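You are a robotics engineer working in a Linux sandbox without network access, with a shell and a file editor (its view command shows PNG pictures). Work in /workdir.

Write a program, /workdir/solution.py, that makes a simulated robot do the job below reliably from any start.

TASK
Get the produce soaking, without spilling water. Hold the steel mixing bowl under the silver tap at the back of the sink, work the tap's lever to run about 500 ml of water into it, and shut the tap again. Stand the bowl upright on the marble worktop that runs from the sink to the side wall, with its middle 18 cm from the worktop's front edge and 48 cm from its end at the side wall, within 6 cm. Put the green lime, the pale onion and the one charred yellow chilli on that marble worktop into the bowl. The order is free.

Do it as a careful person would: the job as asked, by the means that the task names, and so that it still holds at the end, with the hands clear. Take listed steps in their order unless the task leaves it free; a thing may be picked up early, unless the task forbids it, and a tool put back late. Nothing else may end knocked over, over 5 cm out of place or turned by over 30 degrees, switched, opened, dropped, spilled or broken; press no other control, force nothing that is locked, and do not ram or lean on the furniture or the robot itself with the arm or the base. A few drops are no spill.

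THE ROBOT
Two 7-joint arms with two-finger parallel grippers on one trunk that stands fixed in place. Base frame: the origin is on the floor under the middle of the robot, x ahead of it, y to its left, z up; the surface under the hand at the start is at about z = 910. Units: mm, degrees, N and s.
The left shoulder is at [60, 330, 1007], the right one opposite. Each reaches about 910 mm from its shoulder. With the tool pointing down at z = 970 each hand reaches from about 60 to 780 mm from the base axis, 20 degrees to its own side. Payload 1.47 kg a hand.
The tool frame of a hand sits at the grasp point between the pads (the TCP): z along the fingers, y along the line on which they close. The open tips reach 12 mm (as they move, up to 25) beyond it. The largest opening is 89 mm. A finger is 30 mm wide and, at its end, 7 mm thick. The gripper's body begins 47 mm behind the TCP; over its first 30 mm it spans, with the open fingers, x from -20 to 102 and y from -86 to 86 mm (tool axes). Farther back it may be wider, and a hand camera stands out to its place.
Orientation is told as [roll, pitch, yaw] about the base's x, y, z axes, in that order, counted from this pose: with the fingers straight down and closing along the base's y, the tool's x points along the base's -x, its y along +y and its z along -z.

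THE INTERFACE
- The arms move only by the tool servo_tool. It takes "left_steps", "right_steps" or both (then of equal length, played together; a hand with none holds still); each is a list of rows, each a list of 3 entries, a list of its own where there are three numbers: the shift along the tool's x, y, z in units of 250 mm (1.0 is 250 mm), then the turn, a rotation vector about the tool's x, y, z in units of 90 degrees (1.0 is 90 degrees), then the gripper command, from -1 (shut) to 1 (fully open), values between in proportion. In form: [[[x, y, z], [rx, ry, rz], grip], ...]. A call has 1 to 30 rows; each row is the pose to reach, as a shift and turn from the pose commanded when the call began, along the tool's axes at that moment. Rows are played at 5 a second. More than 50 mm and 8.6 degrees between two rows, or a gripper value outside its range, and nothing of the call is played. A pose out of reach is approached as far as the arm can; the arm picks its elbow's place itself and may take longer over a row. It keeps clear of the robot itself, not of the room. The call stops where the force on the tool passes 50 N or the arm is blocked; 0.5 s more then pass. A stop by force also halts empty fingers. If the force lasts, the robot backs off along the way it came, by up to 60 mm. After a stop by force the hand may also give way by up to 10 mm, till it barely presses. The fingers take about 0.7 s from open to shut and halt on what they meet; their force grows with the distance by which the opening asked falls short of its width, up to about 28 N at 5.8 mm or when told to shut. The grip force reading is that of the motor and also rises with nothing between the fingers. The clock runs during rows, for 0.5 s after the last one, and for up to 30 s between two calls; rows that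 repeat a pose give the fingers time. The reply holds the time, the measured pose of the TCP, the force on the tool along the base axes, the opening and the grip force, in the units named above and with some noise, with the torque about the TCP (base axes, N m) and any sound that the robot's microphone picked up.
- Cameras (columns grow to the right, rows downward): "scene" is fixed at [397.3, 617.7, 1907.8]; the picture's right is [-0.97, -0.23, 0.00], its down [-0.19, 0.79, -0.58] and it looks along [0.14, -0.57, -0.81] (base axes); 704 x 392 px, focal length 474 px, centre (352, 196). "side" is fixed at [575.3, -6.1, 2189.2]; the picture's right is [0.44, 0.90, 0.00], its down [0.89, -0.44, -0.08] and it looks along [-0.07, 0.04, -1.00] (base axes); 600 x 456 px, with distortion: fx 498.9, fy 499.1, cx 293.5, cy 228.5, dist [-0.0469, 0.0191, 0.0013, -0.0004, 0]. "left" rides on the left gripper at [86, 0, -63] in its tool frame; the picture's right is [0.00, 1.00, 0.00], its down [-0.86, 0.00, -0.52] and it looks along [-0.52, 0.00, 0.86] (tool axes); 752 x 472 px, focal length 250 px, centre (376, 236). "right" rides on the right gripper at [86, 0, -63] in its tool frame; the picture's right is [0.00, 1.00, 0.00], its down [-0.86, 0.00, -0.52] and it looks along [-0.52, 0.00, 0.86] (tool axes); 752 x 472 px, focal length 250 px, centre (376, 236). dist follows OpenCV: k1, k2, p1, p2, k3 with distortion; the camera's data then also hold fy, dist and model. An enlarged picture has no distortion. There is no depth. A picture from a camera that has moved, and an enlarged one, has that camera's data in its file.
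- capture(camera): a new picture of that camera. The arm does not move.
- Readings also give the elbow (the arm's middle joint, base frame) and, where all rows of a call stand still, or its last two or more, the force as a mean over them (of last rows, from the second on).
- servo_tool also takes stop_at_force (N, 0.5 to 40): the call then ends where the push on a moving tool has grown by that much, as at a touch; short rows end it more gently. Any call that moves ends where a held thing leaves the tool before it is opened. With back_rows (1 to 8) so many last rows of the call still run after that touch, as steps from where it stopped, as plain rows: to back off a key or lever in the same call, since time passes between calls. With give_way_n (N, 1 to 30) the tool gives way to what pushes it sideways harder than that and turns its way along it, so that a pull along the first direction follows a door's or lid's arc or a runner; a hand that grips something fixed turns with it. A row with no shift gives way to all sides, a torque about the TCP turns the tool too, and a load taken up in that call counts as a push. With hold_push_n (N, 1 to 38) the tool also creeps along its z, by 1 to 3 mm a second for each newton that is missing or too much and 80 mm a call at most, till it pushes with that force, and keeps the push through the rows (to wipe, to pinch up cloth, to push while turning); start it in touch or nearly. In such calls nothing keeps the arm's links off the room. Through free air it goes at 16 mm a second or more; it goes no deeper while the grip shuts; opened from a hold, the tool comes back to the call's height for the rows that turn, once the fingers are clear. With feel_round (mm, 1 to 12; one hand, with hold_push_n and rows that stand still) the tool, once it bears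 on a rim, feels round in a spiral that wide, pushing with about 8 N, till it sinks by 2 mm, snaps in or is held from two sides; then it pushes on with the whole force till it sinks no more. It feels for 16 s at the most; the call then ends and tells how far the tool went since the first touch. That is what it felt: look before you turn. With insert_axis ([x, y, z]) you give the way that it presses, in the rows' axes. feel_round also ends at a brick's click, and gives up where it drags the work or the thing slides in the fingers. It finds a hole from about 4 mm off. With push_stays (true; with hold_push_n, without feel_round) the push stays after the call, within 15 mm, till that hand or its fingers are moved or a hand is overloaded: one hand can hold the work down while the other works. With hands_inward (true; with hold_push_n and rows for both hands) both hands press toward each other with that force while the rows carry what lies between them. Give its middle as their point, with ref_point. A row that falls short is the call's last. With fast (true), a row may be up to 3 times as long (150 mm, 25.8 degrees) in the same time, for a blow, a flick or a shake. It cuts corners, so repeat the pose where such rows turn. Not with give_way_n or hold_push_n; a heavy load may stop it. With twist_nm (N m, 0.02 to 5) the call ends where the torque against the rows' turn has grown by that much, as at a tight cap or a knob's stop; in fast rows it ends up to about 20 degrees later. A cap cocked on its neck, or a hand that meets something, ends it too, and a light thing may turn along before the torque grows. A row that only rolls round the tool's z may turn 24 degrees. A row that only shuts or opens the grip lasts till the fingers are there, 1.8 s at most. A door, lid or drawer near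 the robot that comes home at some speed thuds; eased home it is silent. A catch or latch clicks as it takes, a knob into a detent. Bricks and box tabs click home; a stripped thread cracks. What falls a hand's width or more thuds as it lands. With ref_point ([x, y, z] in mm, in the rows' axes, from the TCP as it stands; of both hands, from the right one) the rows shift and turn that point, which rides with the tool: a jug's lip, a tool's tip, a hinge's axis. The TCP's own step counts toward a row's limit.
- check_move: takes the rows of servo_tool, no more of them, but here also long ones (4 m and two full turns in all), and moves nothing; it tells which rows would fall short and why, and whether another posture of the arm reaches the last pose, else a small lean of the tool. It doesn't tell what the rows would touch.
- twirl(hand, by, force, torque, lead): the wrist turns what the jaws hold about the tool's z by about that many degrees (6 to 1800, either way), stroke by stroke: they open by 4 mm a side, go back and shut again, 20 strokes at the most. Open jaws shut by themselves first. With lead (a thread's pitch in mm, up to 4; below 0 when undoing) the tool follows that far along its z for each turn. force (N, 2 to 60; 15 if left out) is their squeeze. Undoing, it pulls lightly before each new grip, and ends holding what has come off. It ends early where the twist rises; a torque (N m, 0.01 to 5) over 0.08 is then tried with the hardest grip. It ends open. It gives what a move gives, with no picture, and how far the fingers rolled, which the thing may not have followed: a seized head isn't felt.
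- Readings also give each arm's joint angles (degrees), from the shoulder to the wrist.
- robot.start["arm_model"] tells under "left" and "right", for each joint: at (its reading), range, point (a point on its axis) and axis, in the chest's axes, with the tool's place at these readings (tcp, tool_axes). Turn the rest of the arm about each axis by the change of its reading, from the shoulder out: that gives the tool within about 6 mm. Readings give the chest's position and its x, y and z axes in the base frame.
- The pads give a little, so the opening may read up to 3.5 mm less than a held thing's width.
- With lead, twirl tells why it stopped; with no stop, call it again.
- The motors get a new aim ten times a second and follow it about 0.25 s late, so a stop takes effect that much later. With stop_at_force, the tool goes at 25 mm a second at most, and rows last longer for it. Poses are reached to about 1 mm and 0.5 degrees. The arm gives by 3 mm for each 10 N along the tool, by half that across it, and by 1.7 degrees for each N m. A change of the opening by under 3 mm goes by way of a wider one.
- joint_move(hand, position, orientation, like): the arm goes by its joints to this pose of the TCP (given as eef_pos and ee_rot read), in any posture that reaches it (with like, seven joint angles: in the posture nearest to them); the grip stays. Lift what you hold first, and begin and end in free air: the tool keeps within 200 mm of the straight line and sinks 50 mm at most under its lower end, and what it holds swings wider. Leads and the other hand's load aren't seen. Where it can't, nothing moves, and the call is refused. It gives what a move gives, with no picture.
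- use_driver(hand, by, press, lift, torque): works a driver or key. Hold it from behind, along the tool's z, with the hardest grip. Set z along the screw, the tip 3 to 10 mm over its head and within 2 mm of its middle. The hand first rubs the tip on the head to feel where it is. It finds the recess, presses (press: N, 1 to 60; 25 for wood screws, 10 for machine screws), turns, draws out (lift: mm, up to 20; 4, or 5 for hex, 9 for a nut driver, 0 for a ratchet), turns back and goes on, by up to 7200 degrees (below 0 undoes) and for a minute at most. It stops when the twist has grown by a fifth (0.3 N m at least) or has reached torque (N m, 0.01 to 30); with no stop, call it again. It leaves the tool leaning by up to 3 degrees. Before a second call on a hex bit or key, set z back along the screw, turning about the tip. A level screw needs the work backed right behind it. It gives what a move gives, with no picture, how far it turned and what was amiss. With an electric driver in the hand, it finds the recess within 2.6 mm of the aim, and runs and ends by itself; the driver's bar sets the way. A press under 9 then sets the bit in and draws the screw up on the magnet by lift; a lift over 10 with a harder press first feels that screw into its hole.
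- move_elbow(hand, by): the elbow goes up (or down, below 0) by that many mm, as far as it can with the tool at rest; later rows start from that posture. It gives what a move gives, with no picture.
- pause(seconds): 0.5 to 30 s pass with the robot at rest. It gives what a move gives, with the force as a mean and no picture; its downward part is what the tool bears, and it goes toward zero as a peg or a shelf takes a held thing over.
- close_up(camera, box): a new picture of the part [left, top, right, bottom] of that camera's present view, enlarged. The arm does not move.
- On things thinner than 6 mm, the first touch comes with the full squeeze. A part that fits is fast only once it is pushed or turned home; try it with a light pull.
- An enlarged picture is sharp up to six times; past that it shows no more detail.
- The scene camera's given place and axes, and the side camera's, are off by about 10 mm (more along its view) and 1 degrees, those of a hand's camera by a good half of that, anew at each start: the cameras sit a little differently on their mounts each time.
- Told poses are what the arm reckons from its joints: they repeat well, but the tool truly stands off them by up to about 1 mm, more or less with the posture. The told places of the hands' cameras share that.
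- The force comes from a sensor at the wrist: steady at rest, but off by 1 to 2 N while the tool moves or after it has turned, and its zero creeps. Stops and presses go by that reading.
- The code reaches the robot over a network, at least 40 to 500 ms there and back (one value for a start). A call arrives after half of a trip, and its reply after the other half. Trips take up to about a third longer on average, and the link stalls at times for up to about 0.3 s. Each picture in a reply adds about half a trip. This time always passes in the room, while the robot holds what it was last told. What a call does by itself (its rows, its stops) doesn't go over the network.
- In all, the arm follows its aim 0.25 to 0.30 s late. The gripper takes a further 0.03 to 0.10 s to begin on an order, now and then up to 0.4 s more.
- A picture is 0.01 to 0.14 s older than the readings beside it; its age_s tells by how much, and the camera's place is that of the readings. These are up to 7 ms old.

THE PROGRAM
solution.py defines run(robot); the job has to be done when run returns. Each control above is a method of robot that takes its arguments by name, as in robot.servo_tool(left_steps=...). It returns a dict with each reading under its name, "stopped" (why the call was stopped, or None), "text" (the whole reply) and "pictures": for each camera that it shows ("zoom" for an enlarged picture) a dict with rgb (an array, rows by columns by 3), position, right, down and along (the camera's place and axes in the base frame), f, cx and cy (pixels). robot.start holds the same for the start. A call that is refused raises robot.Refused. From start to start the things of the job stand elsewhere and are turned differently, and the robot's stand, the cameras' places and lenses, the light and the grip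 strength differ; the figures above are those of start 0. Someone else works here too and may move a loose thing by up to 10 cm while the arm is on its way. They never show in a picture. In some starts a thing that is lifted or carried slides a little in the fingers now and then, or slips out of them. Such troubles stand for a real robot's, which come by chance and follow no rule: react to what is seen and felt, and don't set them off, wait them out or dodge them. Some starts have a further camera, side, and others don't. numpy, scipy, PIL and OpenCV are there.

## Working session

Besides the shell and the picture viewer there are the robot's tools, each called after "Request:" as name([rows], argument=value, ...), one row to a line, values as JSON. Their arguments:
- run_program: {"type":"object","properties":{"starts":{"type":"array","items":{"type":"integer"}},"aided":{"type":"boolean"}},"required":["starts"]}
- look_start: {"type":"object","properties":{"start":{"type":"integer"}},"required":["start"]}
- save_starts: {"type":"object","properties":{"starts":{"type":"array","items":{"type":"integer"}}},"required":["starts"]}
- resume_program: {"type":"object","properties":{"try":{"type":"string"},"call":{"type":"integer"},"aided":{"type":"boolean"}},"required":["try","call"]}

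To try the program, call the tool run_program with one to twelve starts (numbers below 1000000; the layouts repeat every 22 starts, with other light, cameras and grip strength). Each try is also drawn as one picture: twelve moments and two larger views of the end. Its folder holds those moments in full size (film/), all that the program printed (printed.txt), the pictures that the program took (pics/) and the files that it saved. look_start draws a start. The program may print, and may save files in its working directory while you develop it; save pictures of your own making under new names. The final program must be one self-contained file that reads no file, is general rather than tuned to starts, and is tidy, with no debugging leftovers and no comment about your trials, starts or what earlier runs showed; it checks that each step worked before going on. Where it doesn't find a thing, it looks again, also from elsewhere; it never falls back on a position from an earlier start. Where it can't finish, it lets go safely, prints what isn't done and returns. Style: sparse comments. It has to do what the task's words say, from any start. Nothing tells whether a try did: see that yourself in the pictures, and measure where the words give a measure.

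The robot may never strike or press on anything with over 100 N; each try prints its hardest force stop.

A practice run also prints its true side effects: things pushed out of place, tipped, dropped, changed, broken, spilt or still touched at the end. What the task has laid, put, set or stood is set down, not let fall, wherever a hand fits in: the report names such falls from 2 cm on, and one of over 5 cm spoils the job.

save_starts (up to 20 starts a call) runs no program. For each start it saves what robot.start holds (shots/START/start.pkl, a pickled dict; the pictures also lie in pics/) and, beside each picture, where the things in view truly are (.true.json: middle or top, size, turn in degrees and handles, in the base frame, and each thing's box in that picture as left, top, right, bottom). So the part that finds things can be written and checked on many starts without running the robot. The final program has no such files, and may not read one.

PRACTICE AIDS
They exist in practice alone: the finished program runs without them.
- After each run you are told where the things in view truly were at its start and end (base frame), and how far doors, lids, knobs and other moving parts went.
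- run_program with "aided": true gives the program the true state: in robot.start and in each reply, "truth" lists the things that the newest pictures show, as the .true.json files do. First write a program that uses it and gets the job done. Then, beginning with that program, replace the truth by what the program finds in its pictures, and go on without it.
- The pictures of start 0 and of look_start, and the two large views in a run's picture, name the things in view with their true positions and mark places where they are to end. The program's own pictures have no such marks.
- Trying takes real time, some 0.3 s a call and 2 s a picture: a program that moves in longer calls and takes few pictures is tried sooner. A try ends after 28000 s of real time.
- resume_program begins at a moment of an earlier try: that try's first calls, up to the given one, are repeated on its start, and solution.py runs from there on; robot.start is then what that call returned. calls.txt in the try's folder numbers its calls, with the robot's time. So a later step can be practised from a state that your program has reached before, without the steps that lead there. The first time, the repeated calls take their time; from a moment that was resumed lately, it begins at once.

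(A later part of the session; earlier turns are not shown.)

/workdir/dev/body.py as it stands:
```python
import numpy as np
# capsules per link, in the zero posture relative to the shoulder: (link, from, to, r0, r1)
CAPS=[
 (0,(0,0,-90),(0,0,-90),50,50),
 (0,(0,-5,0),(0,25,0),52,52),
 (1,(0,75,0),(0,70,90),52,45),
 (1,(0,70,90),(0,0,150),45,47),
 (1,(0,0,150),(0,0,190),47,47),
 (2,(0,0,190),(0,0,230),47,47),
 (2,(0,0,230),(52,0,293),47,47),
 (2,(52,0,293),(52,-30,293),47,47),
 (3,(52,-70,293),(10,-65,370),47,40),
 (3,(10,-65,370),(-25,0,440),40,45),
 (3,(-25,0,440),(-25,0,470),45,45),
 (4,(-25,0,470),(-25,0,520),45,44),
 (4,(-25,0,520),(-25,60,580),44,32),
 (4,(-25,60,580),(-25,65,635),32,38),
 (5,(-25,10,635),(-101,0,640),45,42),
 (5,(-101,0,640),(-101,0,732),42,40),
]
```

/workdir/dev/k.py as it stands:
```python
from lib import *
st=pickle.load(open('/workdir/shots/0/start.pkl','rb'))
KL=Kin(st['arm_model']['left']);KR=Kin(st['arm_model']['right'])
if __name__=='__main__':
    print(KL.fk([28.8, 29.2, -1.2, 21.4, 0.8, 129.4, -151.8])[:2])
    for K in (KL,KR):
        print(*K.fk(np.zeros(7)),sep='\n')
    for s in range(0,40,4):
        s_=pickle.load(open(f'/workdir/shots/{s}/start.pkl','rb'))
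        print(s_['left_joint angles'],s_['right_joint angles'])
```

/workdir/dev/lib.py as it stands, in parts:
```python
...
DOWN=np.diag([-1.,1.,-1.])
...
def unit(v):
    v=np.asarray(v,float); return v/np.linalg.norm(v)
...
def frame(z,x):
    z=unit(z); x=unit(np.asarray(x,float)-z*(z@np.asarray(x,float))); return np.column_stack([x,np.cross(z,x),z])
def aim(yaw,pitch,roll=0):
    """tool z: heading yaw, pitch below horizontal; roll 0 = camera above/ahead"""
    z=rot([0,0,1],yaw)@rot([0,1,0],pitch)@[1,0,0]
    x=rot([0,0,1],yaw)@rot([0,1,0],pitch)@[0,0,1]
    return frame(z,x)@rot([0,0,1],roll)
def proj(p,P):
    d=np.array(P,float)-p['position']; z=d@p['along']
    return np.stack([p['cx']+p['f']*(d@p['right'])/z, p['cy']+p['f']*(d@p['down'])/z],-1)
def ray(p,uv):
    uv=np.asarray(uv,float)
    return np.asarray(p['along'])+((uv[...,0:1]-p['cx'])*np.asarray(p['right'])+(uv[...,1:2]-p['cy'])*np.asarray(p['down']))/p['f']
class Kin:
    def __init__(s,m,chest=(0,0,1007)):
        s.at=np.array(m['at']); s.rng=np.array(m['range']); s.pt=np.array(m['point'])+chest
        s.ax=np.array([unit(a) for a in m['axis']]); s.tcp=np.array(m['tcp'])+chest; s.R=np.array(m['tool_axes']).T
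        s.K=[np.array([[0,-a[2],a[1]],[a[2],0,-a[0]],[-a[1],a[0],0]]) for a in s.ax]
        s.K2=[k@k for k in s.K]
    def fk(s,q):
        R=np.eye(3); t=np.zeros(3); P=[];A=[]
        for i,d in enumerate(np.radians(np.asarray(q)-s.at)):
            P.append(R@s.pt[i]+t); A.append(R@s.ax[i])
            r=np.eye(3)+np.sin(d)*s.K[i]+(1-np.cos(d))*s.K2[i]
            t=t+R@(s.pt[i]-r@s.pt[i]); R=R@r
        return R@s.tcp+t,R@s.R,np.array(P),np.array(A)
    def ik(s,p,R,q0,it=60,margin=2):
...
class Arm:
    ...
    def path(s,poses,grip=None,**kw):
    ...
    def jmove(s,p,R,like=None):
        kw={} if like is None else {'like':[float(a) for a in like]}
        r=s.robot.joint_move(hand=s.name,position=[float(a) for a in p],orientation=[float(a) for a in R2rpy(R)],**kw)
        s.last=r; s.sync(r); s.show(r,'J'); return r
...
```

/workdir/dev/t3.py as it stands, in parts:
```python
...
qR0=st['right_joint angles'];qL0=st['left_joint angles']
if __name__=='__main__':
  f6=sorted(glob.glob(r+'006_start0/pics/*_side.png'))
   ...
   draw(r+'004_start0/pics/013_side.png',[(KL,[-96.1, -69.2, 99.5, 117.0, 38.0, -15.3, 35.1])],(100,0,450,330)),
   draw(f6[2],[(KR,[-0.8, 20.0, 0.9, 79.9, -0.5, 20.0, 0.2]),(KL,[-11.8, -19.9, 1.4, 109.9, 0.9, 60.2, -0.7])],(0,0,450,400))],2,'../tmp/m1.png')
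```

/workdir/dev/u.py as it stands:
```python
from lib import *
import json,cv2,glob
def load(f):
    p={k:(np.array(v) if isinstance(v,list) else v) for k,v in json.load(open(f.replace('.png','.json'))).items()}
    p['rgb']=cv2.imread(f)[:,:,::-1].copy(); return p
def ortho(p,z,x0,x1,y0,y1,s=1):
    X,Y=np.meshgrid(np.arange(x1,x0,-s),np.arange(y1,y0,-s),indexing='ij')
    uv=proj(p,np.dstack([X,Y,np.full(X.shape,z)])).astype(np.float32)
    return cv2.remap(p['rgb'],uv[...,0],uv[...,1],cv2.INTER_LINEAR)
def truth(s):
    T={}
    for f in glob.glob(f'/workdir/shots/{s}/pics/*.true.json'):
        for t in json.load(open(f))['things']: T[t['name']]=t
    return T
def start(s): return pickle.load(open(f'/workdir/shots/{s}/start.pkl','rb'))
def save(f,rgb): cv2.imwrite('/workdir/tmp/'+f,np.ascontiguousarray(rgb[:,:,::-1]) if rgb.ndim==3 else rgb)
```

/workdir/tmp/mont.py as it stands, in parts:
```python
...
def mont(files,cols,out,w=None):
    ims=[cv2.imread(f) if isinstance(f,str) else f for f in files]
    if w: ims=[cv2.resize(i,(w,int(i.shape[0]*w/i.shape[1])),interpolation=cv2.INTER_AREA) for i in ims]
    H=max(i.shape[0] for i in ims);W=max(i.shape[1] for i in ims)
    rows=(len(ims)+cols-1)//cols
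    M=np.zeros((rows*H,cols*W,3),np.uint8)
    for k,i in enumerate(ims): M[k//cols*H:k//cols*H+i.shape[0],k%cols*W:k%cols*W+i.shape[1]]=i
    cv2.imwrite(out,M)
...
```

View /workdir/tmp/m1.png

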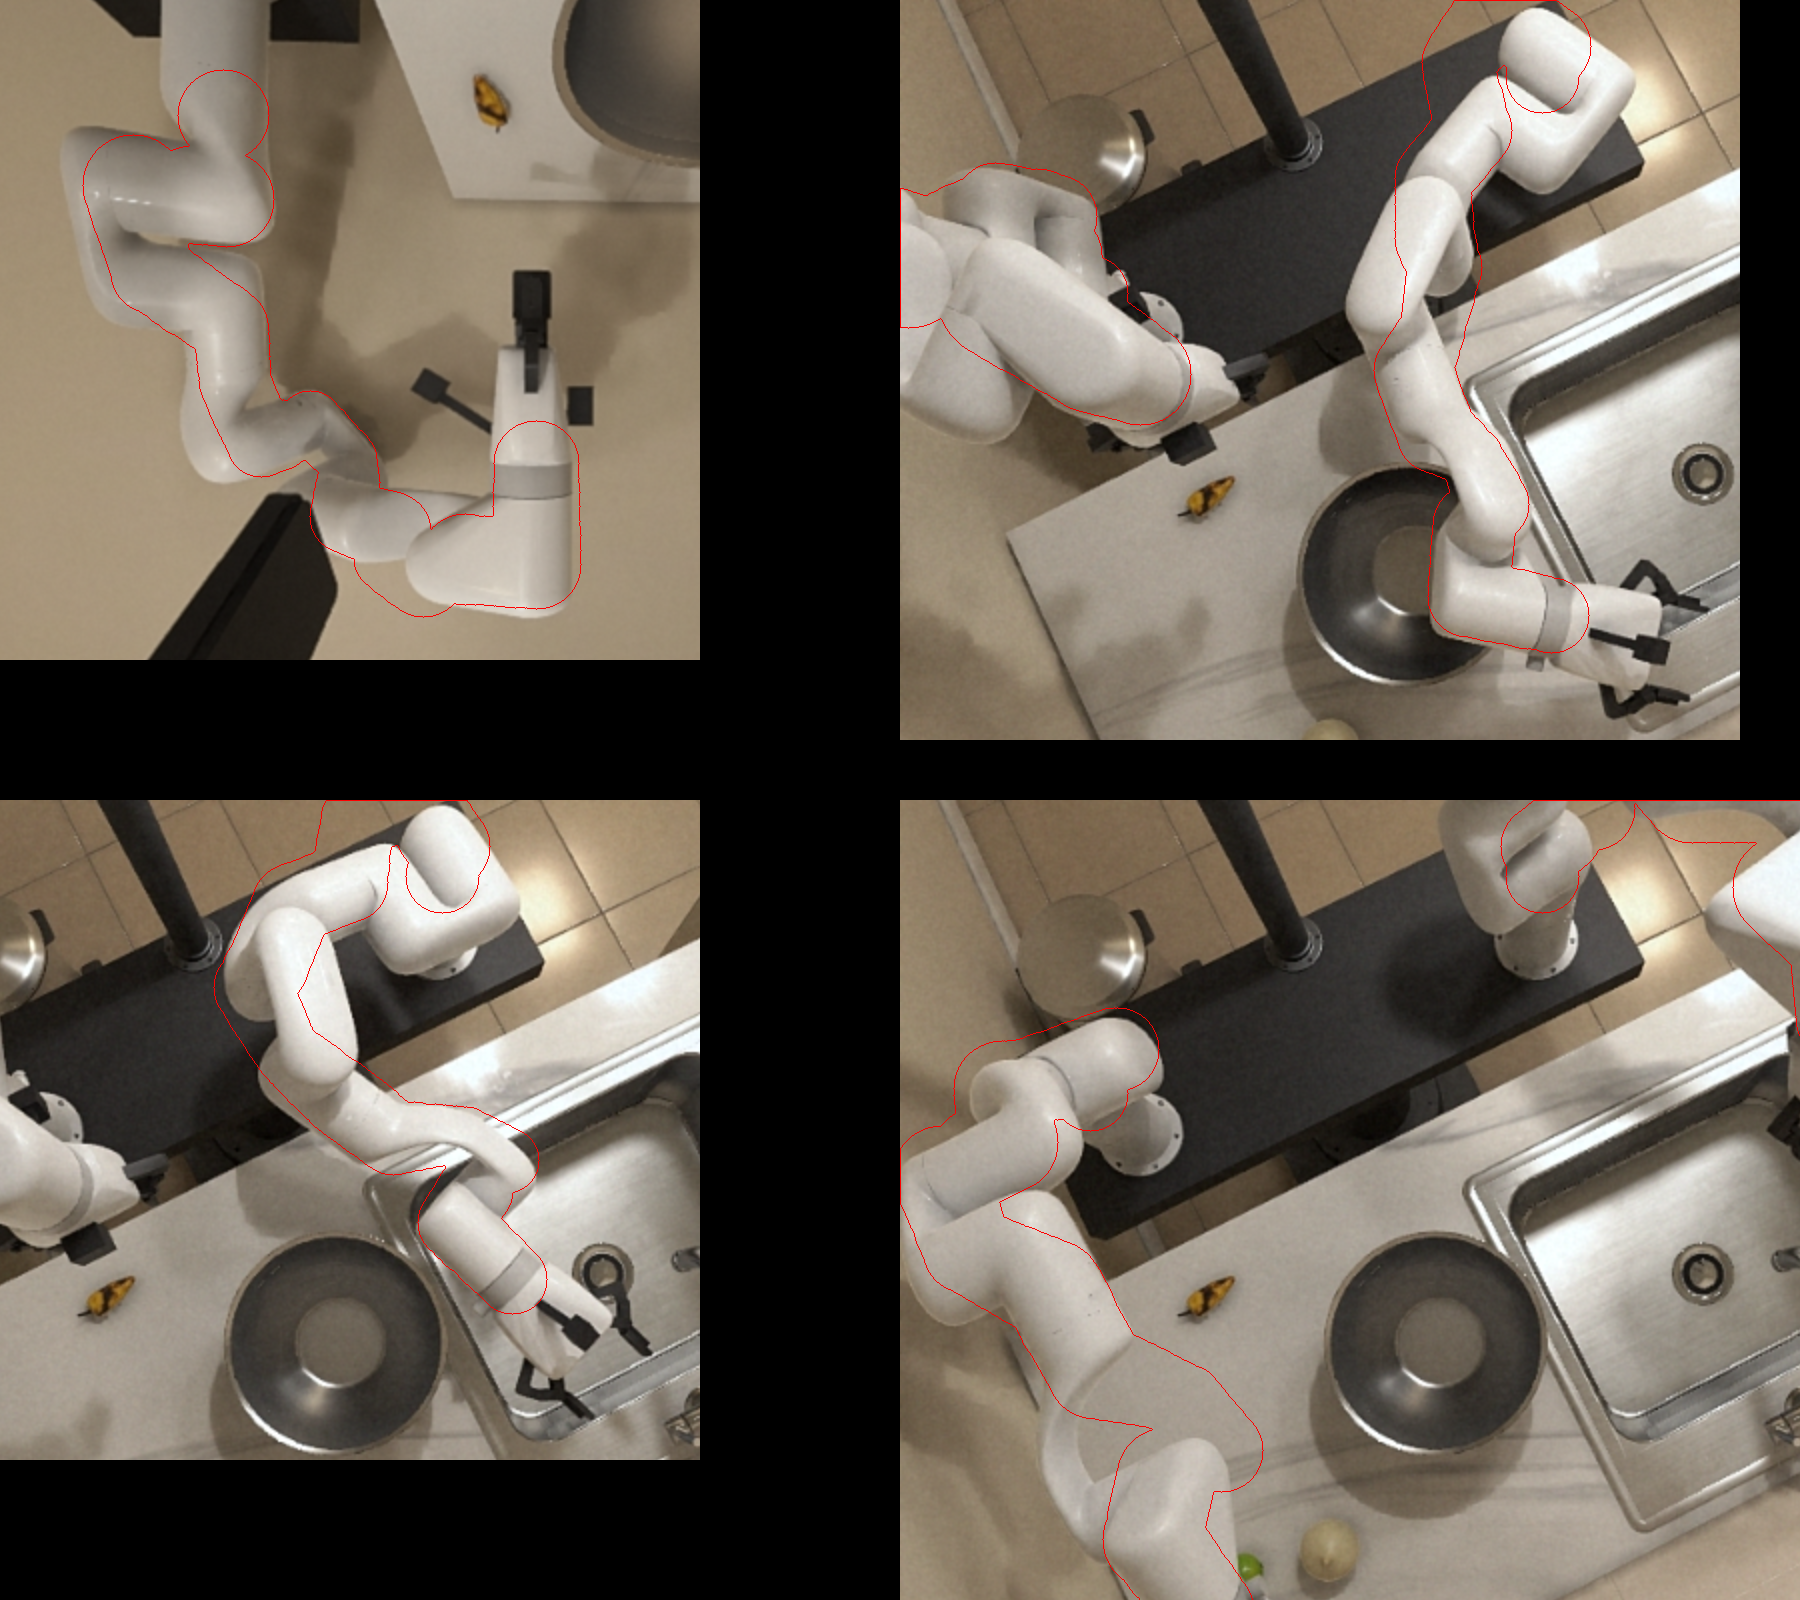

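```bash
cd /workdir; cat > dev/e3.py <<'E'
def run(robot):
    L=Arm(robot,'left'); Rr=Arm(robot,'right')
    KL=Kin(robot.start['arm_model']['left']);KR=Kin(robot.start['arm_model']['right'])
    def jm(A,K,q):
        p,R=K.fk(q)[:2]
        try: A.jmove(p,R,q)
        except robot.Refused as e: print('refused',e)
    def go(A,K,q,n):
        q0=np.array(A.last[A.name+'_joint angles'])
        for k in range(1,n+1): jm(A,K,q0+(np.array(q)-q0)*k/n)
    R=aim(-90,-31,0); p=np.array([100,400,1450])-R@[86,0,-63]
    best=None
    rng=np.random.default_rng(0)
    for i in range(60):
        q,a,b=KL.ik(p,R,rng.uniform(-1,1,7)*[100,60,60,60,100,80,100]+[0,0,0,100,0,40,0])
        P=KL.fk(q)[2]
        c=np.abs(q-[0,0,0,90,0,60,-90]).sum()
        if a<1 and b<1 and P[3][2]>1100 and (best is None or c<best[0]): best=c,q
    print(best)
    go(L,KL,[-20,-30,0,90,0,90,-90],2)
    go(L,KL,best[1],4)
    go(Rr,KR,[90,0,0,0,0,0,0],6)
    for q in ([90,0,0,0,0,0,0],[0,0,0,0,0,0,0]):
        go(Rr,KR,q,2)
        pic=L.pic(); print('Q',Rr.last['right_joint angles'])
E
cat dev/lib.py dev/e3.py > solution.py
```

```text
(no output)
```

Request:
run_program(starts=[1], aided=true)

```text
start 1: the program ran to its end; ended at 32 s after 18 calls; force stops 0; side effects: none; picture: runs/007_start1/film.png
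truly, at the start (base frame, mm): steel mixing bowl middle [573.0, -246.0, 972.0], turned -92.0 degrees; sink unit worktop top [685.0, -320.0, 910.0], turned -90.0 degrees; roasted chilli middle [534.0, -562.0, 920.0], turned 76.0 degrees; lime middle [699.0, -491.0, 934.0]; onion middle [886.0, -274.0, 949.0], turned 88.0 degrees
truly, at the end (base frame, mm): steel mixing bowl middle [573.0, -246.0, 972.0], turned -92.0 degrees; roasted chilli middle [534.0, -562.0, 920.0], turned 76.0 degrees; lime middle [699.0, -491.0, 934.0]; onion middle [886.0, -274.0, 949.0], turned 88.0 degrees
truly, parts that move: tap spout turns from 0 (shut) to 60 (open) degrees: 0 at the start, 0 to 0 on the way, 0 at the end
, -8.5, 55.0] F [0.3, -0.5, -0.8] T [0.1, 0.02, 0.04] o 88.8 0.1 q [13.5, -0.3, -3.3, 56.4, -2.4, 108.8, -116.8]  []
J l t 4.3 p [385.3, 448.1, 1349.9] r [-30.1, 0.2, 110.0] F [0.4, -1.3, -1.2] T [0.25, -0.02, 0.14] o 88.8 0.0 q [-17.8, -30.0, -1.1, 90.0, -0.9, 89.9, -89.1]  []
J l t 6.0 p [333.0, 380.5, 1310.5] r [-21.4, 29.6, 111.1] F [0.4, -1.3, -1.5] T [0.12, -0.06, 0.09] o 88.8 0.0 q [-13.8, -42.5, -10.5, 105.1, 21.1, 93.8, -80.3]  []
J l t 7.8 p [276.3, 312.9, 1320.7] r [-9.2, 60.8, 113.7] F [0.7, -1.6, -1.3] T [-0.04, -0.03, 0.02] o 88.8 0.1 q [-38.9, -48.9, -11.8, 118.1, 56.8, 112.7, -84.1]  []
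J l t 13.2 p [198.8, 279.0, 1366.9] r [108.9, 85.8, -141.6] F [0.4, -2.0, -1.5] T [-0.25, -0.06, 0.01] o 88.8 0.0 q [7.9, -43.3, -34.7, 118.2, -111.4, -92.8, 102.9]  []
refused it found no way there; nothing moved
J r t 15.3 p [286.4, -97.2, 1413.4] r [27.7, -11.8, -18.9] F [-0.2, -0.2, 0.0] T [0.03, -0.03, -0.01] o 88.8 0.1 q [63.1, -22.5, -9.2, 68.6, -5.5, 103.6, -113.1]  []
J r t 16.9 p [266.1, -35.6, 1563.5] r [59.6, -0.9, -31.8] F [0.4, 0.5, 0.0] T [-0.01, 0.02, -0.01] o 88.8 0.2 q [65.8, -17.3, -6.4, 54.0, -2.8, 83.5, -91.3]  []
J r t 18.6 p [202.5, -42.4, 1719.3] r [90.0, 21.8, -24.7] F [0.2, -0.2, 0.2] T [-0.03, 0.0, 0.04] o 88.8 0.1 q [70.1, -13.5, -3.9, 41.2, -1.1, 62.2, -68.6]  []
J r t 20.1 p [126.4, -123.9, 1843.0] r [129.1, 37.5, 10.0] F [0.4, -0.7, 0.2] T [-0.04, -0.04, 0.05] o 88.8 0.0 q [73.1, -9.2, -1.4, 27.8, 2.6, 41.4, -46.5]  []
J r t 21.8 p [70.7, -266.1, 1905.6] r [167.5, 27.5, 56.0] F [0.3, -0.2, -0.2] T [-0.02, -0.05, 0.03] o 88.8 0.1 q [75.0, -5.0, 1.8, 14.6, 6.5, 20.4, -24.4]  []
J r t 23.4 p [60.1, -430.7, 1889.3] r [-180.0, 0.3, 90.0] F [0.8, -0.3, 0.2] T [-0.02, -0.13, -0.01] o 88.8 0.0 q [82.4, 0.1, 5.8, -0.4, 2.3, 0.5, -0.5]  []
J r t 24.7 p [59.9, -431.0, 1889.3] r [-180.0, 0.2, 89.9] F [0.6, -0.5, 0.3] T [-0.07, -0.1, 0.01] o 88.8 0.0 q [82.3, 0.1, 5.8, -0.3, 2.3, 0.3, -0.5]  []
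J r t 26.0 p [59.9, -431.1, 1889.3] r [-180.0, 0.2, 89.9] F [0.7, -0.6, 0.3] T [-0.09, -0.11, 0.0] o 88.8 0.1 q [82.3, 0.1, 5.8, -0.3, 2.3, 0.3, -0.5]  []
Q [82.3, 0.1, 5.8, -0.3, 2.3, 0.3, -0.5]
J r t 28.9 p [-11.9, -401.1, 1889.8] r [-179.9, 0.1, 44.9] F [0.4, -0.5, 0.0] T [-0.07, -0.07, 0.0] o 88.8 0.1 q [59.5, -0.3, -16.3, 0.4, 1.0, 0.0, 0.7]  []
J r t 31.2 p [-41.4, -330.4, 1889.6] r [-179.9, 0.1, -0.1] F [0.1, -0.7, -0.3] T [-0.08, -0.03, 0.01] o 88.8 0.0 q [37.5, -0.2, -37.8, 0.2, -1.0, 0.1, 1.2]  []
Q [37.5, -0.2, -37.8, 0.2, -1.0, 0.1, 1.2]
```

```bash
cd /workdir/dev; cat > t4.py <<'E'
from u import *
from k import *
from t3 import frames
import sys
sys.path.append('../tmp'); from mont import mont
fs=sorted(glob.glob('../runs/007_start1/pics/*left.png'))[1:]
ims=[]
for f in fs:
    p=load(f)
    Z,X=np.meshgrid(np.arange(1950,800,-1.),np.arange(-160,280,1.),indexing='ij')
    uv=proj(p,np.dstack([X,np.full(X.shape,-330.),Z])).astype(np.float32)
    m=cv2.remap(p['rgb'][:,:,::-1].copy(),uv[...,0],uv[...,1],cv2.INTER_CUBIC)
    for z in range(-200,950,100): cv2.line(m,(0,943-z),(440,943-z),(255,0,0),1); cv2.putText(m,str(z),(0,943-z),0,.5,(0,0,255))
    for x in range(-200,250,50): cv2.line(m,(220+x,0),(220+x,1200),(255,0,0),1); cv2.putText(m,str(x),(220+x,12),0,.4,(0,0,255))
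    ims.append(m)
mont(ims,2,'../tmp/m1.png')
E
python3 t4.py
```

```text
(no output)
```

View /workdir/tmp/m1.png

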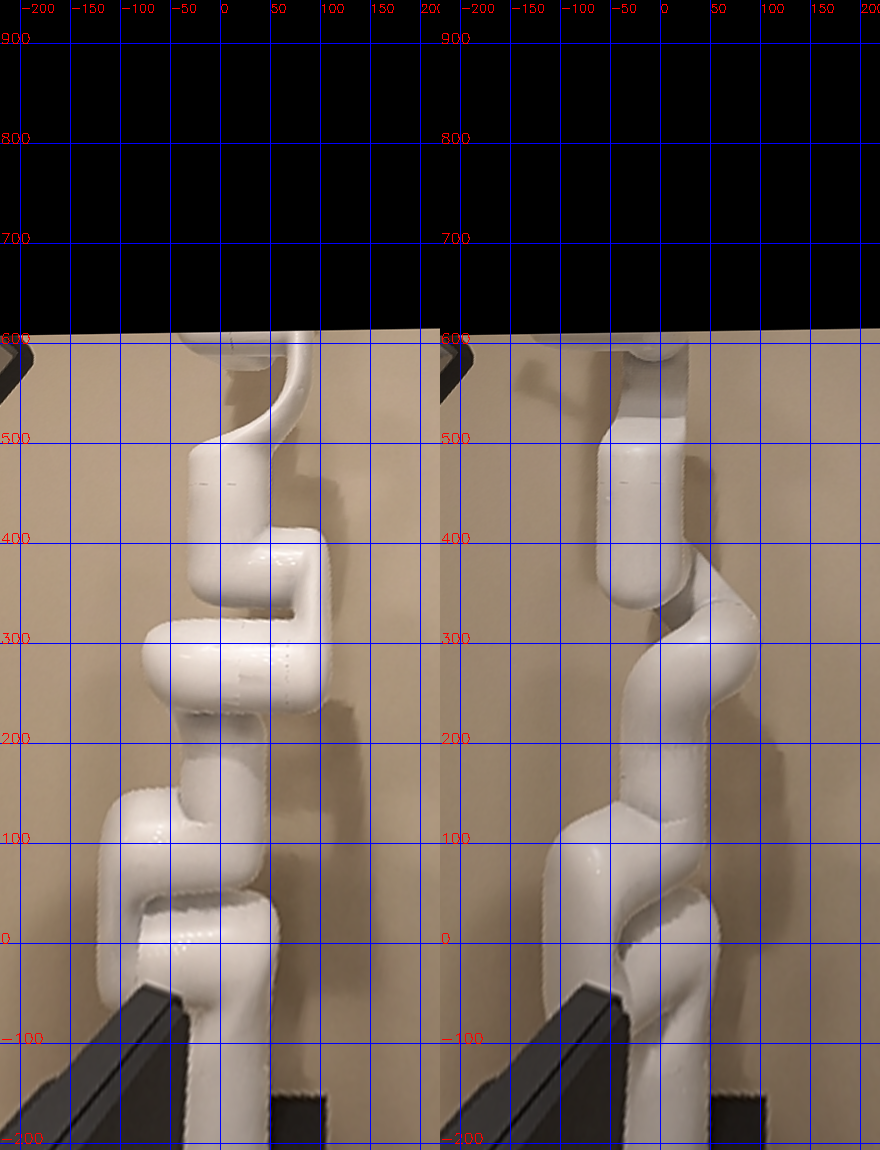

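```bash
cd /workdir/dev; cat > t5.py <<'E'
from u import *
from scipy.optimize import least_squares
p=load('../runs/005_start0/pics/005_zoom.png')
rim=np.array([(31,308),(655,365),(450,424),(300,413),(150,379),(600,405),(60,274),(635,317)],float)
def hit(uv,z):
    d=ray(p,uv); return p['position']+d*((z-p['position'][2])/d[:,2:])
r=least_squares(lambda a:np.linalg.norm(hit(rim,a[2])[:,:2]-a[:2],axis=1)-129,[541,-62,1035]); print(r.x,r.fun)
sil=np.array([(66,270),(85,228),(110,185),(150,135),(185,103),(240,75),(300,55),(370,48),(430,55),(480,80),(540,125),(585,178),(615,240),(631,312)],float)
for h in range(0,126,10):
    d=np.linalg.norm(hit(sil,r.x[2]-h)[:,:2]-r.x[:2],axis=1); print(h,d[:7].min().round(1),d[7:].min().round(1))
print(np.linalg.norm(hit(np.array([(51,303),(640,358.)]),r.x[2])[:,:2]-r.x[:2],axis=1))
E
python3 t5.py; grep -o "{'name': 'kitchen roll[^}]*}" ../runs/*/printed.txt | head -1;  grep -o "{'name': 'dish soap'[^}]*}" ../runs/*/printed.txt | head -1
```

```text
[ 536.15  -53.28 1032.62] [ 1.38 -4.13  4.95  0.54 -5.15 -1.44  1.06  2.19]
0 130.6 132.7
10 122.4 120.4
20 122.3 115.1
30 118.7 117.8
40 118.3 114.5
50 113.4 109.0
60 112.0 108.9
70 105.0 101.0
80 100.1 95.8
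90 92.1 87.5
100 81.7 79.0
110 70.1 68.2
120 58.4 56.1
[123.76 118.73]
```

```bash
cd /workdir/dev; cat > t6.py <<'E'
from u import *
p=load('../runs/005_start0/pics/009_zoom.png')
for n,(u,v,y) in dict(tipL=(1074,510,-200),tipR=(1164,510,-200),padend=(1074,624,-200),bodytopL=(1042,690,-215),bodytopR=(1170,690,-215),bodyL=(1022,940,-240),bodyR=(1210,940,-240),box1=(1206,785,-232),box2=(1264,879,-232),cam1=(864,740,-240),cam2=(832,792,-240),cam3=(928,775,-240),cam4=(895,826,-240),stalk=(1024,888,-250)).items():
    d=ray(p,[u-752,v-472]); P=p['position']+d*(y-p['position'][1])/d[1]; print(n,DOWN@(P-[399.7,-250.3,1129.8]))
# upper cabinet, pole, roll from scene views
def tri(obs):
    A=np.zeros((3,3));b=np.zeros(3)
    for s,c,uv in obs:
        p=start(s)['pictures'][c]; t=truth(s)['sink unit worktop']['top']
        o=p['position']-[t[0]-585,t[1]+270,0]; d=unit(ray(p,uv)); M=np.eye(3)-np.outer(d,d); A+=M;b+=M@o
    return np.linalg.solve(A,b)
k=704/600
for s,uv in ((0,(285,27)),(1,(270*k,101*k)),(2,(192*k,24*k)),(7,(356*k,19*k)),(9,(308*k,269*k)),(13,(126*k,72*k)),(15,(261*k,68*k)),(27,(153*k,22*k))):
    p=start(s)['pictures']['scene']; t=truth(s)['sink unit worktop']['top']; d=ray(p,uv)
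    print('roll',p['position']+d*(1140-p['position'][2])/d[2]-[t[0]-585,t[1]+270,0])
p=start(0)['pictures']['side']; d=ray(p,(197,73)); print('pole',p['position']+d*(740-p['position'][2])/d[2])
print('drain',tri([(0,'side',(401,234)),(0,'scene',(295,367)),(0,'left',(463,245))]))
import sys
sys.path.append('../tmp'); from mont import mont
mont([f'../shots/{s}/pics/000_scene.png' for s in (3,6,10,20,21,26)]+[f'../shots/{s}/pics/000_side.png' for s in (1,2,3,4,5,6)],4,'../tmp/m1.png',400)
E
python3 t6.py
```

```text
tipL [20.51 50.3  15.71]
tipR [-11.05  50.3   16.2 ]
padend [ 20.17  50.3  -24.41]
bodytopL [ 32.22  35.3  -45.94]
bodytopR [-14.1   35.3  -45.46]
bodyL [  40.78   10.3  -138.58]
bodyR [ -30.93   10.3  -138.32]
box1 [-28.52  18.3  -79.26]
box2 [ -50.62   18.3  -114.54]
cam1 [101.44  10.3  -62.86]
cam2 [113.25  10.3  -82.75]
cam3 [ 77.07  10.3  -76.  ]
cam4 [ 89.32  10.3  -95.51]
stalk [  41.08    0.3  -119.34]
roll [ 829.14 -419.63 1140.  ]
roll [ 763.59 -400.18 1140.  ]
roll [ 849.66 -433.65 1140.  ]
roll [ 834.18 -504.83 1140.  ]
roll [ 798.91 -430.62 1140.  ]
roll [ 826.68 -474.69 1140.  ]
roll [ 871.63 -504.73 1140.  ]
roll [ 792.17 -454.65 1140.  ]
pole [-76.98  -5.87 740.  ]
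drain [618.2  322.09 725.88]
```

View /workdir/tmp/m1.png

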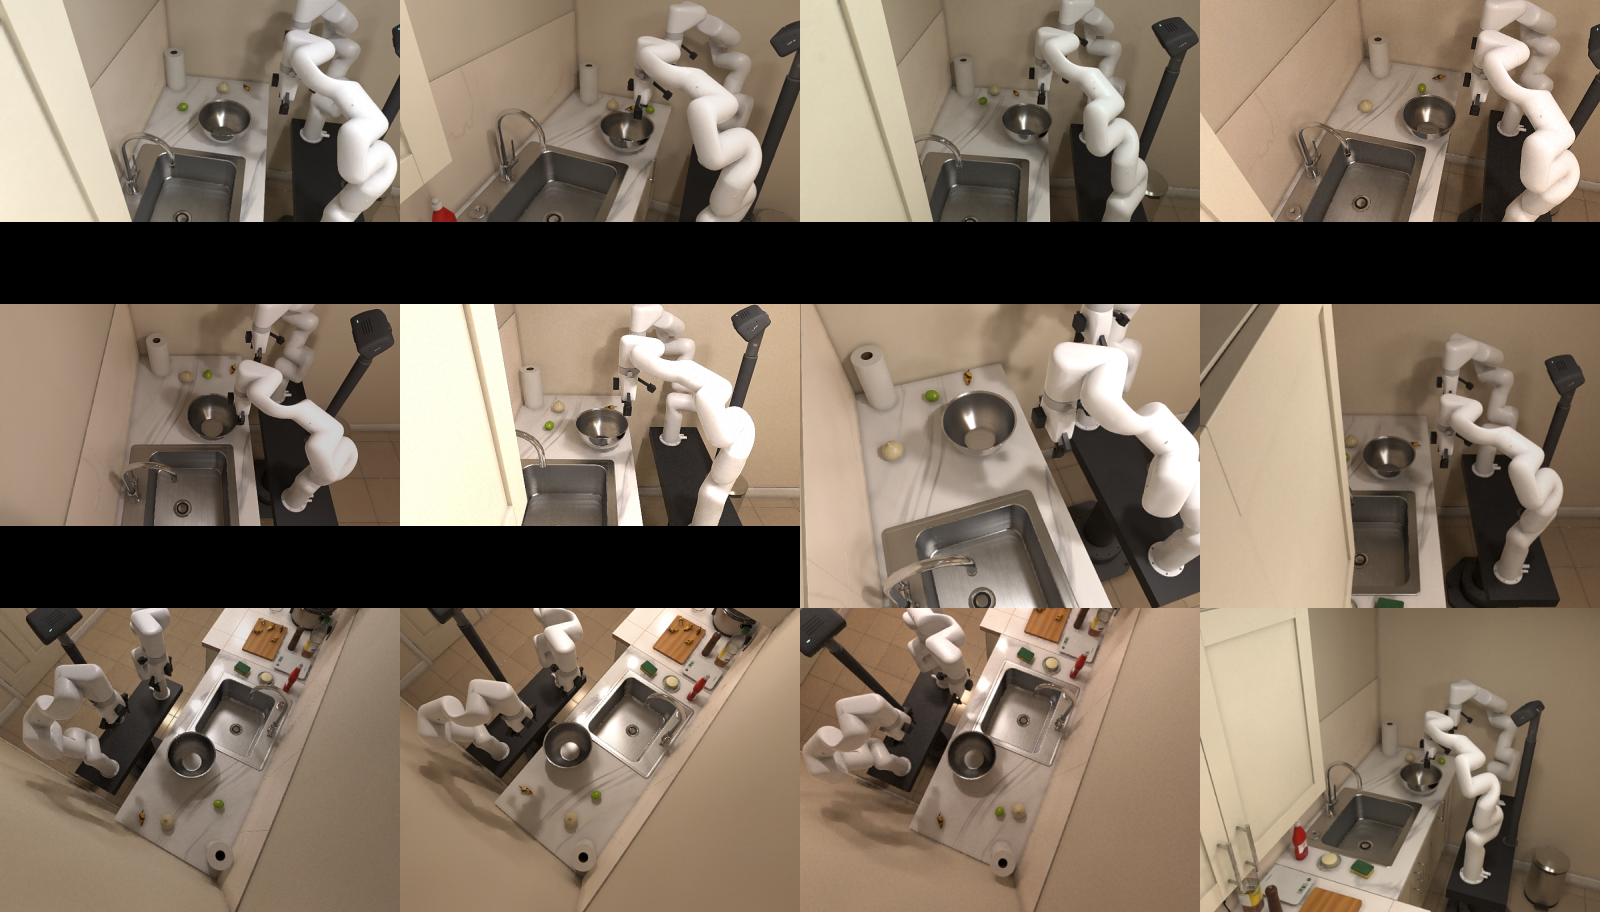

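```bash
cd /workdir/dev; cat > p1_core.py <<'E'
"""Run water into the mixing bowl, stand it on the worktop and put the produce in.

The right hand handles the bowl and the produce, the left hand works the tap.
Lengths are in mm, angles in degrees, forces in N.
"""
import cv2
import numpy as np
from scipy import ndimage
from scipy.optimize import least_squares
from scipy.spatial.transform import Rotation

EX, EY, EZ = np.eye(3)
TOOL_DOWN = np.diag([-1.0, 1.0, -1.0])

# The shape of the sink unit. Its x and y count from the worktop's front corner
# at the side wall, which is found in the pictures.
TOP = 910.0
DEPTH = 615.0
SINK_RIM = np.array([[95.0, 618.0], [605.0, 1158.0]])
BASIN = np.array([[132.0, 657.0], [498.0, 1115.0]])
BASIN_FLOOR = 735.0
TAP_FOOT = np.array([555.0, 888.0, TOP])
OUTLET = np.array([365.0, 888.0, 1130.0])
LEVER_HUB = np.array([555.0, 828.0, 962.0])
LEVER_WAY = np.array([0.0, -0.058, 0.998])
LEVER_LENGTH = 98.0

BOWL_HEIGHT = 125.0
BOWL_LIP = 129.0
BOWL_AXES = (122.0, 137.0)
ROLL_RADIUS, ROLL_HEIGHT = 56.0, 230.0

# Capsules (link, end, end, radius, balls) of the right arm standing straight up,
# from its shoulder. The left arm is its mirror image.
LINKS = [
    (1, (0, 80, 0), (0, 80, 112), 56, 3),
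    (1, (0, 35, 112), (0, 0, 112), 50, 2),
    (2, (0, 0, 170), (0, 0, 260), 46, 3),
    (2, (52, 36, 293), (52, -62, 293), 47, 4),
    (3, (14, -66, 336), (-25, -64, 380), 44, 2),
    (3, (-25, -32, 380), (-25, 0, 380), 44, 2),
    (4, (-25, 0, 425), (-25, 0, 472), 44, 2),
    (4, (-25, -32, 508), (-25, -56, 550), 35, 2),
    (4, (-25, -58, 592), (-25, -58, 635), 36, 2),
    (5, (-25, -10, 635), (-101, 0, 635), 45, 3),
    (5, (-101, 0, 680), (-101, 0, 725), 42, 2),
]


class Failed(Exception):
    pass


def unit(v):
    v = np.asarray(v, float)
    return v / np.linalg.norm(v, axis=-1, keepdims=True)


def norm(v):
    return np.linalg.norm(v, axis=-1)


def turn(axis, degrees):
    return Rotation.from_rotvec(unit(axis) * np.radians(degrees)[..., None]).as_matrix()


def rotvec(matrix):
    return Rotation.from_matrix(matrix).as_rotvec()


def apply(matrix, v):
    return np.einsum("...ij,...j->...i", matrix, np.asarray(v, float))


def aim(heading, dip, roll=0.0):
    """Tool axes with the fingers along a heading, dipped below level; camera on top at roll 0."""
    level = np.column_stack([EZ, -EY, EX])
    return turn(EZ, heading) @ turn(EY, dip) @ level @ turn(EZ, roll)


def at_height(xy, z):
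    return np.array([xy[0], xy[1], z], float)


def tip_reach(opening):
    """How far the fingertips stand beyond the TCP."""
    return np.interp(opening, [0, 25, 45, 65, 78, 89], [25, 24.7, 23, 19.5, 16, 12])


def hand_balls(opening):
    """Balls (x, y, z, radius) that cover the gripper; the last eight are the pads."""
    half, tip = opening / 2, tip_reach(opening)
    balls = [(0, 0, -135, 44), (86, 0, -72, 22), (56, 0, -102, 13), (-38, 0, -100, 27)]
    for side in (-1, 1):
        balls += [(0, side * 27, -72, 28), (0, side * 18, -103, 37),
                  (0, side * (half + 9), tip - 46, 15), (0, side * (0.65 * half + 43), -52, 16)]
    for side in (-1, 1):
        balls += [(x, side * (half + 4), tip - back, 8) for x in (-8, 8) for back in (8, 25)]
    return np.array(balls, float)


def bowl_radius(depth):
    """Radius of the bowl's wall at a depth below its rim."""
    return BOWL_AXES[0] * np.sqrt(np.clip(1 - (depth / BOWL_AXES[1]) ** 2, 0, 1))


def bowl_balls():
    """Balls that cover the bowl, from the middle of its rim."""
    balls = []
    for depth, count in ((4, 28), (50, 16), (90, 12), (115, 8)):
        a = np.linspace(0, 2 * np.pi, count, endpoint=False)
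        r = bowl_radius(depth) - (4 if depth > 10 else 0)
        balls += [(r * np.cos(t), r * np.sin(t), -depth, 9) for t in a]
    return np.array(balls)


def segment_distance(points, a, b):
    t = np.clip((points - a) @ (b - a) / ((b - a) @ (b - a)), 0, 1)
    return norm(points - a - t[..., None] * (b - a))


class Kinematics:
    """One arm's joints and shape; every method takes a batch of postures."""

    def __init__(self, model, chest):
        self.at = np.array(model["at"], float)
        self.range = np.array(model["range"], float)
        self.points = np.array(model["point"]) + chest
        self.axes = unit(model["axis"])
        self.tcp = np.array(model["tcp"]) + chest
        self.tool = Rotation.from_matrix(np.array(model["tool_axes"]).T).as_matrix()
        self.shoulder = self.points[0]
        self.cross = np.array([np.cross(np.eye(3), a) for a in self.axes])
        mirror = [1, -np.sign(self.shoulder[1]), 1]
        turns, shifts = self.frames(np.zeros((1, 7)))
        link, balls = [], []
        for i, a, b, radius, count in LINKS:
            for centre in np.linspace(a, b, count) * mirror + self.shoulder:
                link.append(i)
                balls.append([*turns[0, i].T @ (centre - shifts[0, i]), radius])
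        self.link, self.link_balls = np.array(link), np.array(balls)

    def frames(self, q):
        angle = np.radians(q - self.at)[..., None, None]
        steps = np.eye(3) + np.sin(angle) * self.cross + (1 - np.cos(angle)) * (self.cross @ self.cross)
        offsets = self.points - apply(steps, self.points)
        turns, shifts = [steps[:, 0]], [offsets[:, 0]]
        for i in range(1, 7):
            shifts.append(shifts[-1] + apply(turns[-1], offsets[:, i]))
            turns.append(turns[-1] @ steps[:, i])
        return np.stack(turns, 1), np.stack(shifts, 1)

    def pose(self, q):
        turns, shifts = self.frames(q)
        return turns[:, 6] @ self.tcp + shifts[:, 6], turns[:, 6] @ self.tool

    def solve(self, position, axes, q, rounds=40):
        """Least joint motion to a pose, as the arm itself takes it; also the miss in mm."""
        q = np.array(q, float)
        for done in range(rounds + 1):
            turns, shifts = self.frames(q)
            tcp = turns[:, 6] @ self.tcp + shifts[:, 6]
            error = np.hstack([(position - tcp) / 300, rotvec(axes @ (turns[:, 6] @ self.tool).swapaxes(1, 2))])
            miss = 300 * norm(error)
            if done == rounds or miss.max() < 0.2:
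                return q, miss
            spin = apply(turns, self.axes)
            lever = tcp[:, None] - apply(turns, self.points) - shifts
            jac = np.concatenate([np.cross(spin, lever) / 300, spin], 2)
            step = np.degrees(jac @ np.linalg.solve(jac.swapaxes(1, 2) @ jac + 1e-3 * np.eye(6), error[..., None]))[..., 0]
            step *= 20 / np.maximum(20, np.abs(step).max(1, keepdims=True))
            q = np.clip(q + step, self.range[:, 0] + 4, self.range[:, 1] - 4)

    def balls(self, q, carried):
        """The balls of the links, then those that ride with the tool."""
        turns, shifts = self.frames(q)
        links = apply(turns[:, self.link], self.link_balls[:, :3]) + shifts[:, self.link]
        tool = (carried[..., :3] @ self.tool.T + self.tcp) @ turns[:, 6].swapaxes(1, 2) + shifts[:, 6, None]
        radii = [np.broadcast_to(b[..., 3:], (len(q), b.shape[-2], 1)) for b in (self.link_balls, carried)]
        return np.concatenate([np.concatenate([links, tool], 1), np.concatenate(radii, 1)], 2)

    def self_gap(self, balls):
        """Room between the hand with its load and the upper arm."""
        count = len(self.link)
        return ball_gaps(balls[:, count - 2:], balls[:, :count][:, self.link <= 3]).min(1)


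def ball_gaps(balls, others):
    a, b = balls[..., :3], others[..., :3]
    squared = (a * a).sum(-1)[..., None] + (b * b).sum(-1)[..., None, :] - 2 * a @ b.swapaxes(-1, -2)
    return (np.sqrt(np.maximum(squared, 0)) - others[..., None, :, 3]).min(-1) - balls[..., 3]


class Room:
    """What is known of the kitchen, in the base frame."""

    def __init__(self, corner):
        self.corner = at_height(corner, 0)
        self.bowl = None
        self.roll = None
        self.produce = {}

    def counter_gap(self, balls):
        p = balls[..., :3] - self.corner
        height = p[..., 2] - TOP
        inside = np.minimum(p[..., :2] - BASIN[0], BASIN[1] - p[..., :2]).min(-1)
        beside = np.maximum(inside, -p[..., 0])
        gap = np.where(beside > 0, np.hypot(beside, np.maximum(height, 0)), height)
        return np.minimum(gap, p[..., 2] - BASIN_FLOOR) - balls[..., 3]

    def fixed_gap(self, balls):
        """Room to the walls, the tap, the things beyond the sink and the robot's mast."""
        p = balls[..., :3] - self.corner
        gaps = [p[..., 1], DEPTH - p[..., 0], norm(balls[..., :2] - [-77, 0]) - 60,
                norm(np.maximum([100, SINK_RIM[1, 1] + 10, -1150] - p * [1, 1, -1], 0))]
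        reach = TAP_FOOT[0] - OUTLET[0]
        arch = [at_height(TAP_FOOT, 1175) + reach / 2 * np.array([np.cos(a) - 1, 0, np.sin(a)])
                for a in np.linspace(0, np.pi, 5)]
        pipe = [TAP_FOOT, *arch, OUTLET + 12 * EZ]
        gaps += [segment_distance(p, a, b) - 16 for a, b in zip(pipe, pipe[1:])]
        return np.min(gaps, 0) - balls[..., 3]

    def bowl_gap(self, balls):
        r = norm(balls[..., :2] - self.bowl)
        depth = TOP + BOWL_HEIGHT - balls[..., 2]
        lip = np.hypot(r - BOWL_LIP + 4, depth) - 4
        wall = np.abs(np.hypot(r / BOWL_AXES[0], depth / BOWL_AXES[1]) - 1) * 125 - 2
        return np.where(depth > 0, np.minimum(lip, wall), lip) - balls[..., 3]

    def gap(self, balls, ignore=()):
        gaps = [self.fixed_gap(balls)]
        if "counter" not in ignore:
            gaps.append(self.counter_gap(balls))
        if self.bowl is not None and "bowl" not in ignore:
            gaps.append(self.bowl_gap(balls))
        if self.roll is not None:
            out = norm(balls[..., :2] - self.roll) - ROLL_RADIUS
            above = balls[..., 2] - TOP - ROLL_HEIGHT
            gaps.append(np.where(above > 0, np.hypot(np.maximum(out, 0), above), out) - balls[..., 3])
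        for name, item in self.produce.items():
            if name not in ignore:
                gaps.append(ball_gaps(balls, item.balls()))
        return np.min(gaps, 0)


def rim_grip(heading, lean, flip, depth=17.0):
    """The tool's place from the rim's middle and its axes, pinching the wall; heading points into the bowl."""
    slope = 8.0
    axes = turn(EZ, heading) @ turn(EY, -slope) @ turn(EX, lean) @ aim(0.0, 90.0, 90.0 * flip)
    return apply(turn(EZ, heading), [-bowl_radius(depth), 0, -depth]), axes
E
cat > t7.py <<'E'
from p1_core import *
import pickle,time
np.set_printoptions(precision=0,suppress=True,linewidth=200)
st=pickle.load(open('/workdir/shots/0/start.pkl','rb'))
KL,KR=[Kinematics(st['arm_model'][n],np.array([0,0,1007.])) for n in ('left','right')]
rng=np.random.default_rng(0)
if __name__=='__main__':
 for dx,dy in ((100,50),(100,-50),(50,50),(0,50),(0,0),(-50,0),(-50,-50),(50,-50)):
    room=Room([270+dx,-570+dy]); t=time.time()
    N=1500
    hd=rng.uniform(0,40,N); dip=rng.uniform(5,45,N)
    R=aim(hd,dip); P=room.corner+LEVER_HUB+84*LEVER_WAY-R[:,:,2]*8
    q,m=KL.solve(P,R,np.array([0,50,0,60,0,20,0])+rng.normal(size=(N,7))*[30,15,40,10,40,20,30])
    B=KL.balls(q,hand_balls(40))
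    g=room.gap(B).min(1)
    stream=(segment_distance(B[...,:3],room.corner+OUTLET,room.corner+OUTLET-300*EZ)-B[...,3]).min(1)
    low=(B[...,2]-B[...,3])[:,12:27].min(1)
    sc=np.where(m<1,np.minimum(g,22)+np.minimum(stream,40)+0.2*np.minimum(low,1100)-0.2*hd,-1e9); i=sc.argmax()
    print(dx,dy,'L hd,dip',hd[i].round(),dip[i].round(),'q',q[i],'gap',g[i].round(),'stream',stream[i].round(),'low',low[i].round(),(m<1).mean())
    BL=B[i]
    for leanmax in (0,30):
        hd=rng.uniform(20,100,N); lean=rng.uniform(-1,1,N)*leanmax; flip=rng.choice([-1,1],N)
        off=rng.uniform(0,75,N); oa=rng.uniform(20,90,N); z=rng.uniform(900,1000,N)
        C=room.corner+OUTLET-apply(turn(EZ,oa),EX)*off[:,None]; C[:,2]=z
        d,R=rim_grip(hd,lean,flip)
        q,m=KR.solve(C+d,R,np.array([50,50,0,60,0,60,0])+rng.normal(size=(N,7))*[10,10,20,10,10,10,60])
        B=KR.balls(q,hand_balls(5)); bb=np.repeat(bowl_balls()[None],N,0); bb[...,:3]+=C[:,None]
        B=np.concatenate([B,bb],1)
        g=room.gap(B).min(1); g2=ball_gaps(B,BL).min(1)
        sc=np.where(m<1,np.minimum(g,35)+np.minimum(g2,60)-0.3*off,-1e9-m); i=sc.argmax()
        print('     R hd,lean,flip,off,oa,z',np.array([hd[i],lean[i],flip[i],off[i],oa[i],z[i]]),'q',q[i],'gap',g[i].round(),g2[i].round(),m[i].round(),(m<1).mean().round(2))
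E
python3 t7.py
```

```text
100 50 L hd,dip 6.0 39.0 q [ 21.  62. -46.  43.  43.  35.  -4.] gap 16.0 stream 40.0 low 1102.0 0.7746666666666666
     R hd,lean,flip,off,oa,z [ 47.  -0.   1.  71.  49. 928.] q [46. 67. -2. 26.  2. 78. 88.] gap 34.0 -8.0 31.0 0.0
     R hd,lean,flip,off,oa,z [ 76. -30.   1.  75.  70. 973.] q [ 52.  66. -25.  29.   2.  64.  61.] gap 36.0 -13.0 6.0 0.0
100 -50 L hd,dip 7.0 32.0 q [ 34.  71. -68.  43.  59.  32.   3.] gap 16.0 stream 42.0 low 1074.0 0.532
     R hd,lean,flip,off,oa,z [ 67.   0.  -1.  75.  69. 945.] q [  31.   61.    8.   32.   -3.   81. -123.] gap 35.0 39.0 0.0 0.17
     R hd,lean,flip,off,oa,z [ 45.  25.  -1.  69.  45. 907.] q [  21.   58.   26.   51.    4.   72. -103.] gap 34.0 54.0 0.0 0.26
50 50 L hd,dip 7.0 39.0 q [ 28.  45. -38.  71.  32.  21.  -6.] gap 16.0 stream 43.0 low 1101.0 0.95
     R hd,lean,flip,off,oa,z [ 50.   0.   1.  74.  39. 905.] q [51. 62. -8. 38.  8. 73. 86.] gap 35.0 2.0 0.0 0.0
     R hd,lean,flip,off,oa,z [ 38.  26.  -1.  61.  53. 912.] q [ 37.  66.  15.  34.  13.  72. -91.] gap 38.0 54.0 0.0 0.05
0 50 L hd,dip 9.0 43.0 q [ 38.  37. -46.  84.  30.  24.  -3.] gap 16.0 stream 47.0 low 1118.0 0.9786666666666667
     R hd,lean,flip,off,oa,z [ 76.   0.  -1.  70.  70. 945.] q [  37.   63.   23.   31.  -17.   82. -118.] gap 34.0 30.0 0.0 0.17
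     R hd,lean,flip,off,oa,z [ 35.  29.  -1.  73.  49. 944.] q [ 18.  51.  46.  70. -10.  55. -75.] gap 53.0 64.0 0.0 0.23
0 0 L hd,dip 7.0 42.0 q [ 56.  58. -77.  80.  70.  38. -19.] gap 16.0 stream 57.0 low 1113.0 0.962
     R hd,lean,flip,off,oa,z [ 93.  -0.   1.  69.  68. 954.] q [37. 65.  3. 23.  4. 88. 35.] gap 34.0 23.0 0.0 0.58
     R hd,lean,flip,off,oa,z [ 49.  28.  -1.  68.  69. 932.] q [  17.   50.   36.   65.    2.   67. -101.] gap 31.0 56.0 0.0 0.59
-50 0 L hd,dip 8.0 38.0 q [ 57.  32. -56. 101.  32.  11.  -3.] gap 16.0 stream 44.0 low 1099.0 0.9853333333333333
     R hd,lean,flip,off,oa,z [ 98.   0.   1.  69.  75. 989.] q [43. 50. -9. 43. 14. 83. 27.] gap 41.0 39.0 0.0 0.84
     R hd,lean,flip,off,oa,z [ 27.  28.  -1.  73.  60. 927.] q [ 13.  35.  43.  98.   0.  38. -72.] gap 38.0 63.0 0.0 0.73
-50 -50 L hd,dip 7.0 37.0 q [  17.   43.    7.   50.  139.  -43. -133.] gap 16.0 stream 56.0 low 1102.0 0.968
     R hd,lean,flip,off,oa,z [ 31.   0.   1.  40.  37. 904.] q [ 58.  32.  -6.  88.   0.  52. 112.] gap 34.0 35.0 0.0 0.92
     R hd,lean,flip,off,oa,z [ 73. -29.   1.  30.  33. 912.] q [ 86.  37. -43.  98.  -1.  35.  72.] gap 27.0 64.0 0.0 0.83
50 -50 L hd,dip 13.0 38.0 q [ 43.  56. -56.  64.  33.  29.  14.] gap 15.0 stream 42.0 low 1100.0 0.8993333333333333
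     R hd,lean,flip,off,oa,z [ 63.  -0.  -1.  74.  70. 944.] q [  12.   48.   43.   66.  -30.   69. -102.] gap 38.0 31.0 0.0 0.56
     R hd,lean,flip,off,oa,z [ 45.  28.  -1.  57.  56. 935.] q [ 11.  52.  41.  63.  -3.  68. -98.] gap 39.0 50.0 0.0 0.58
```

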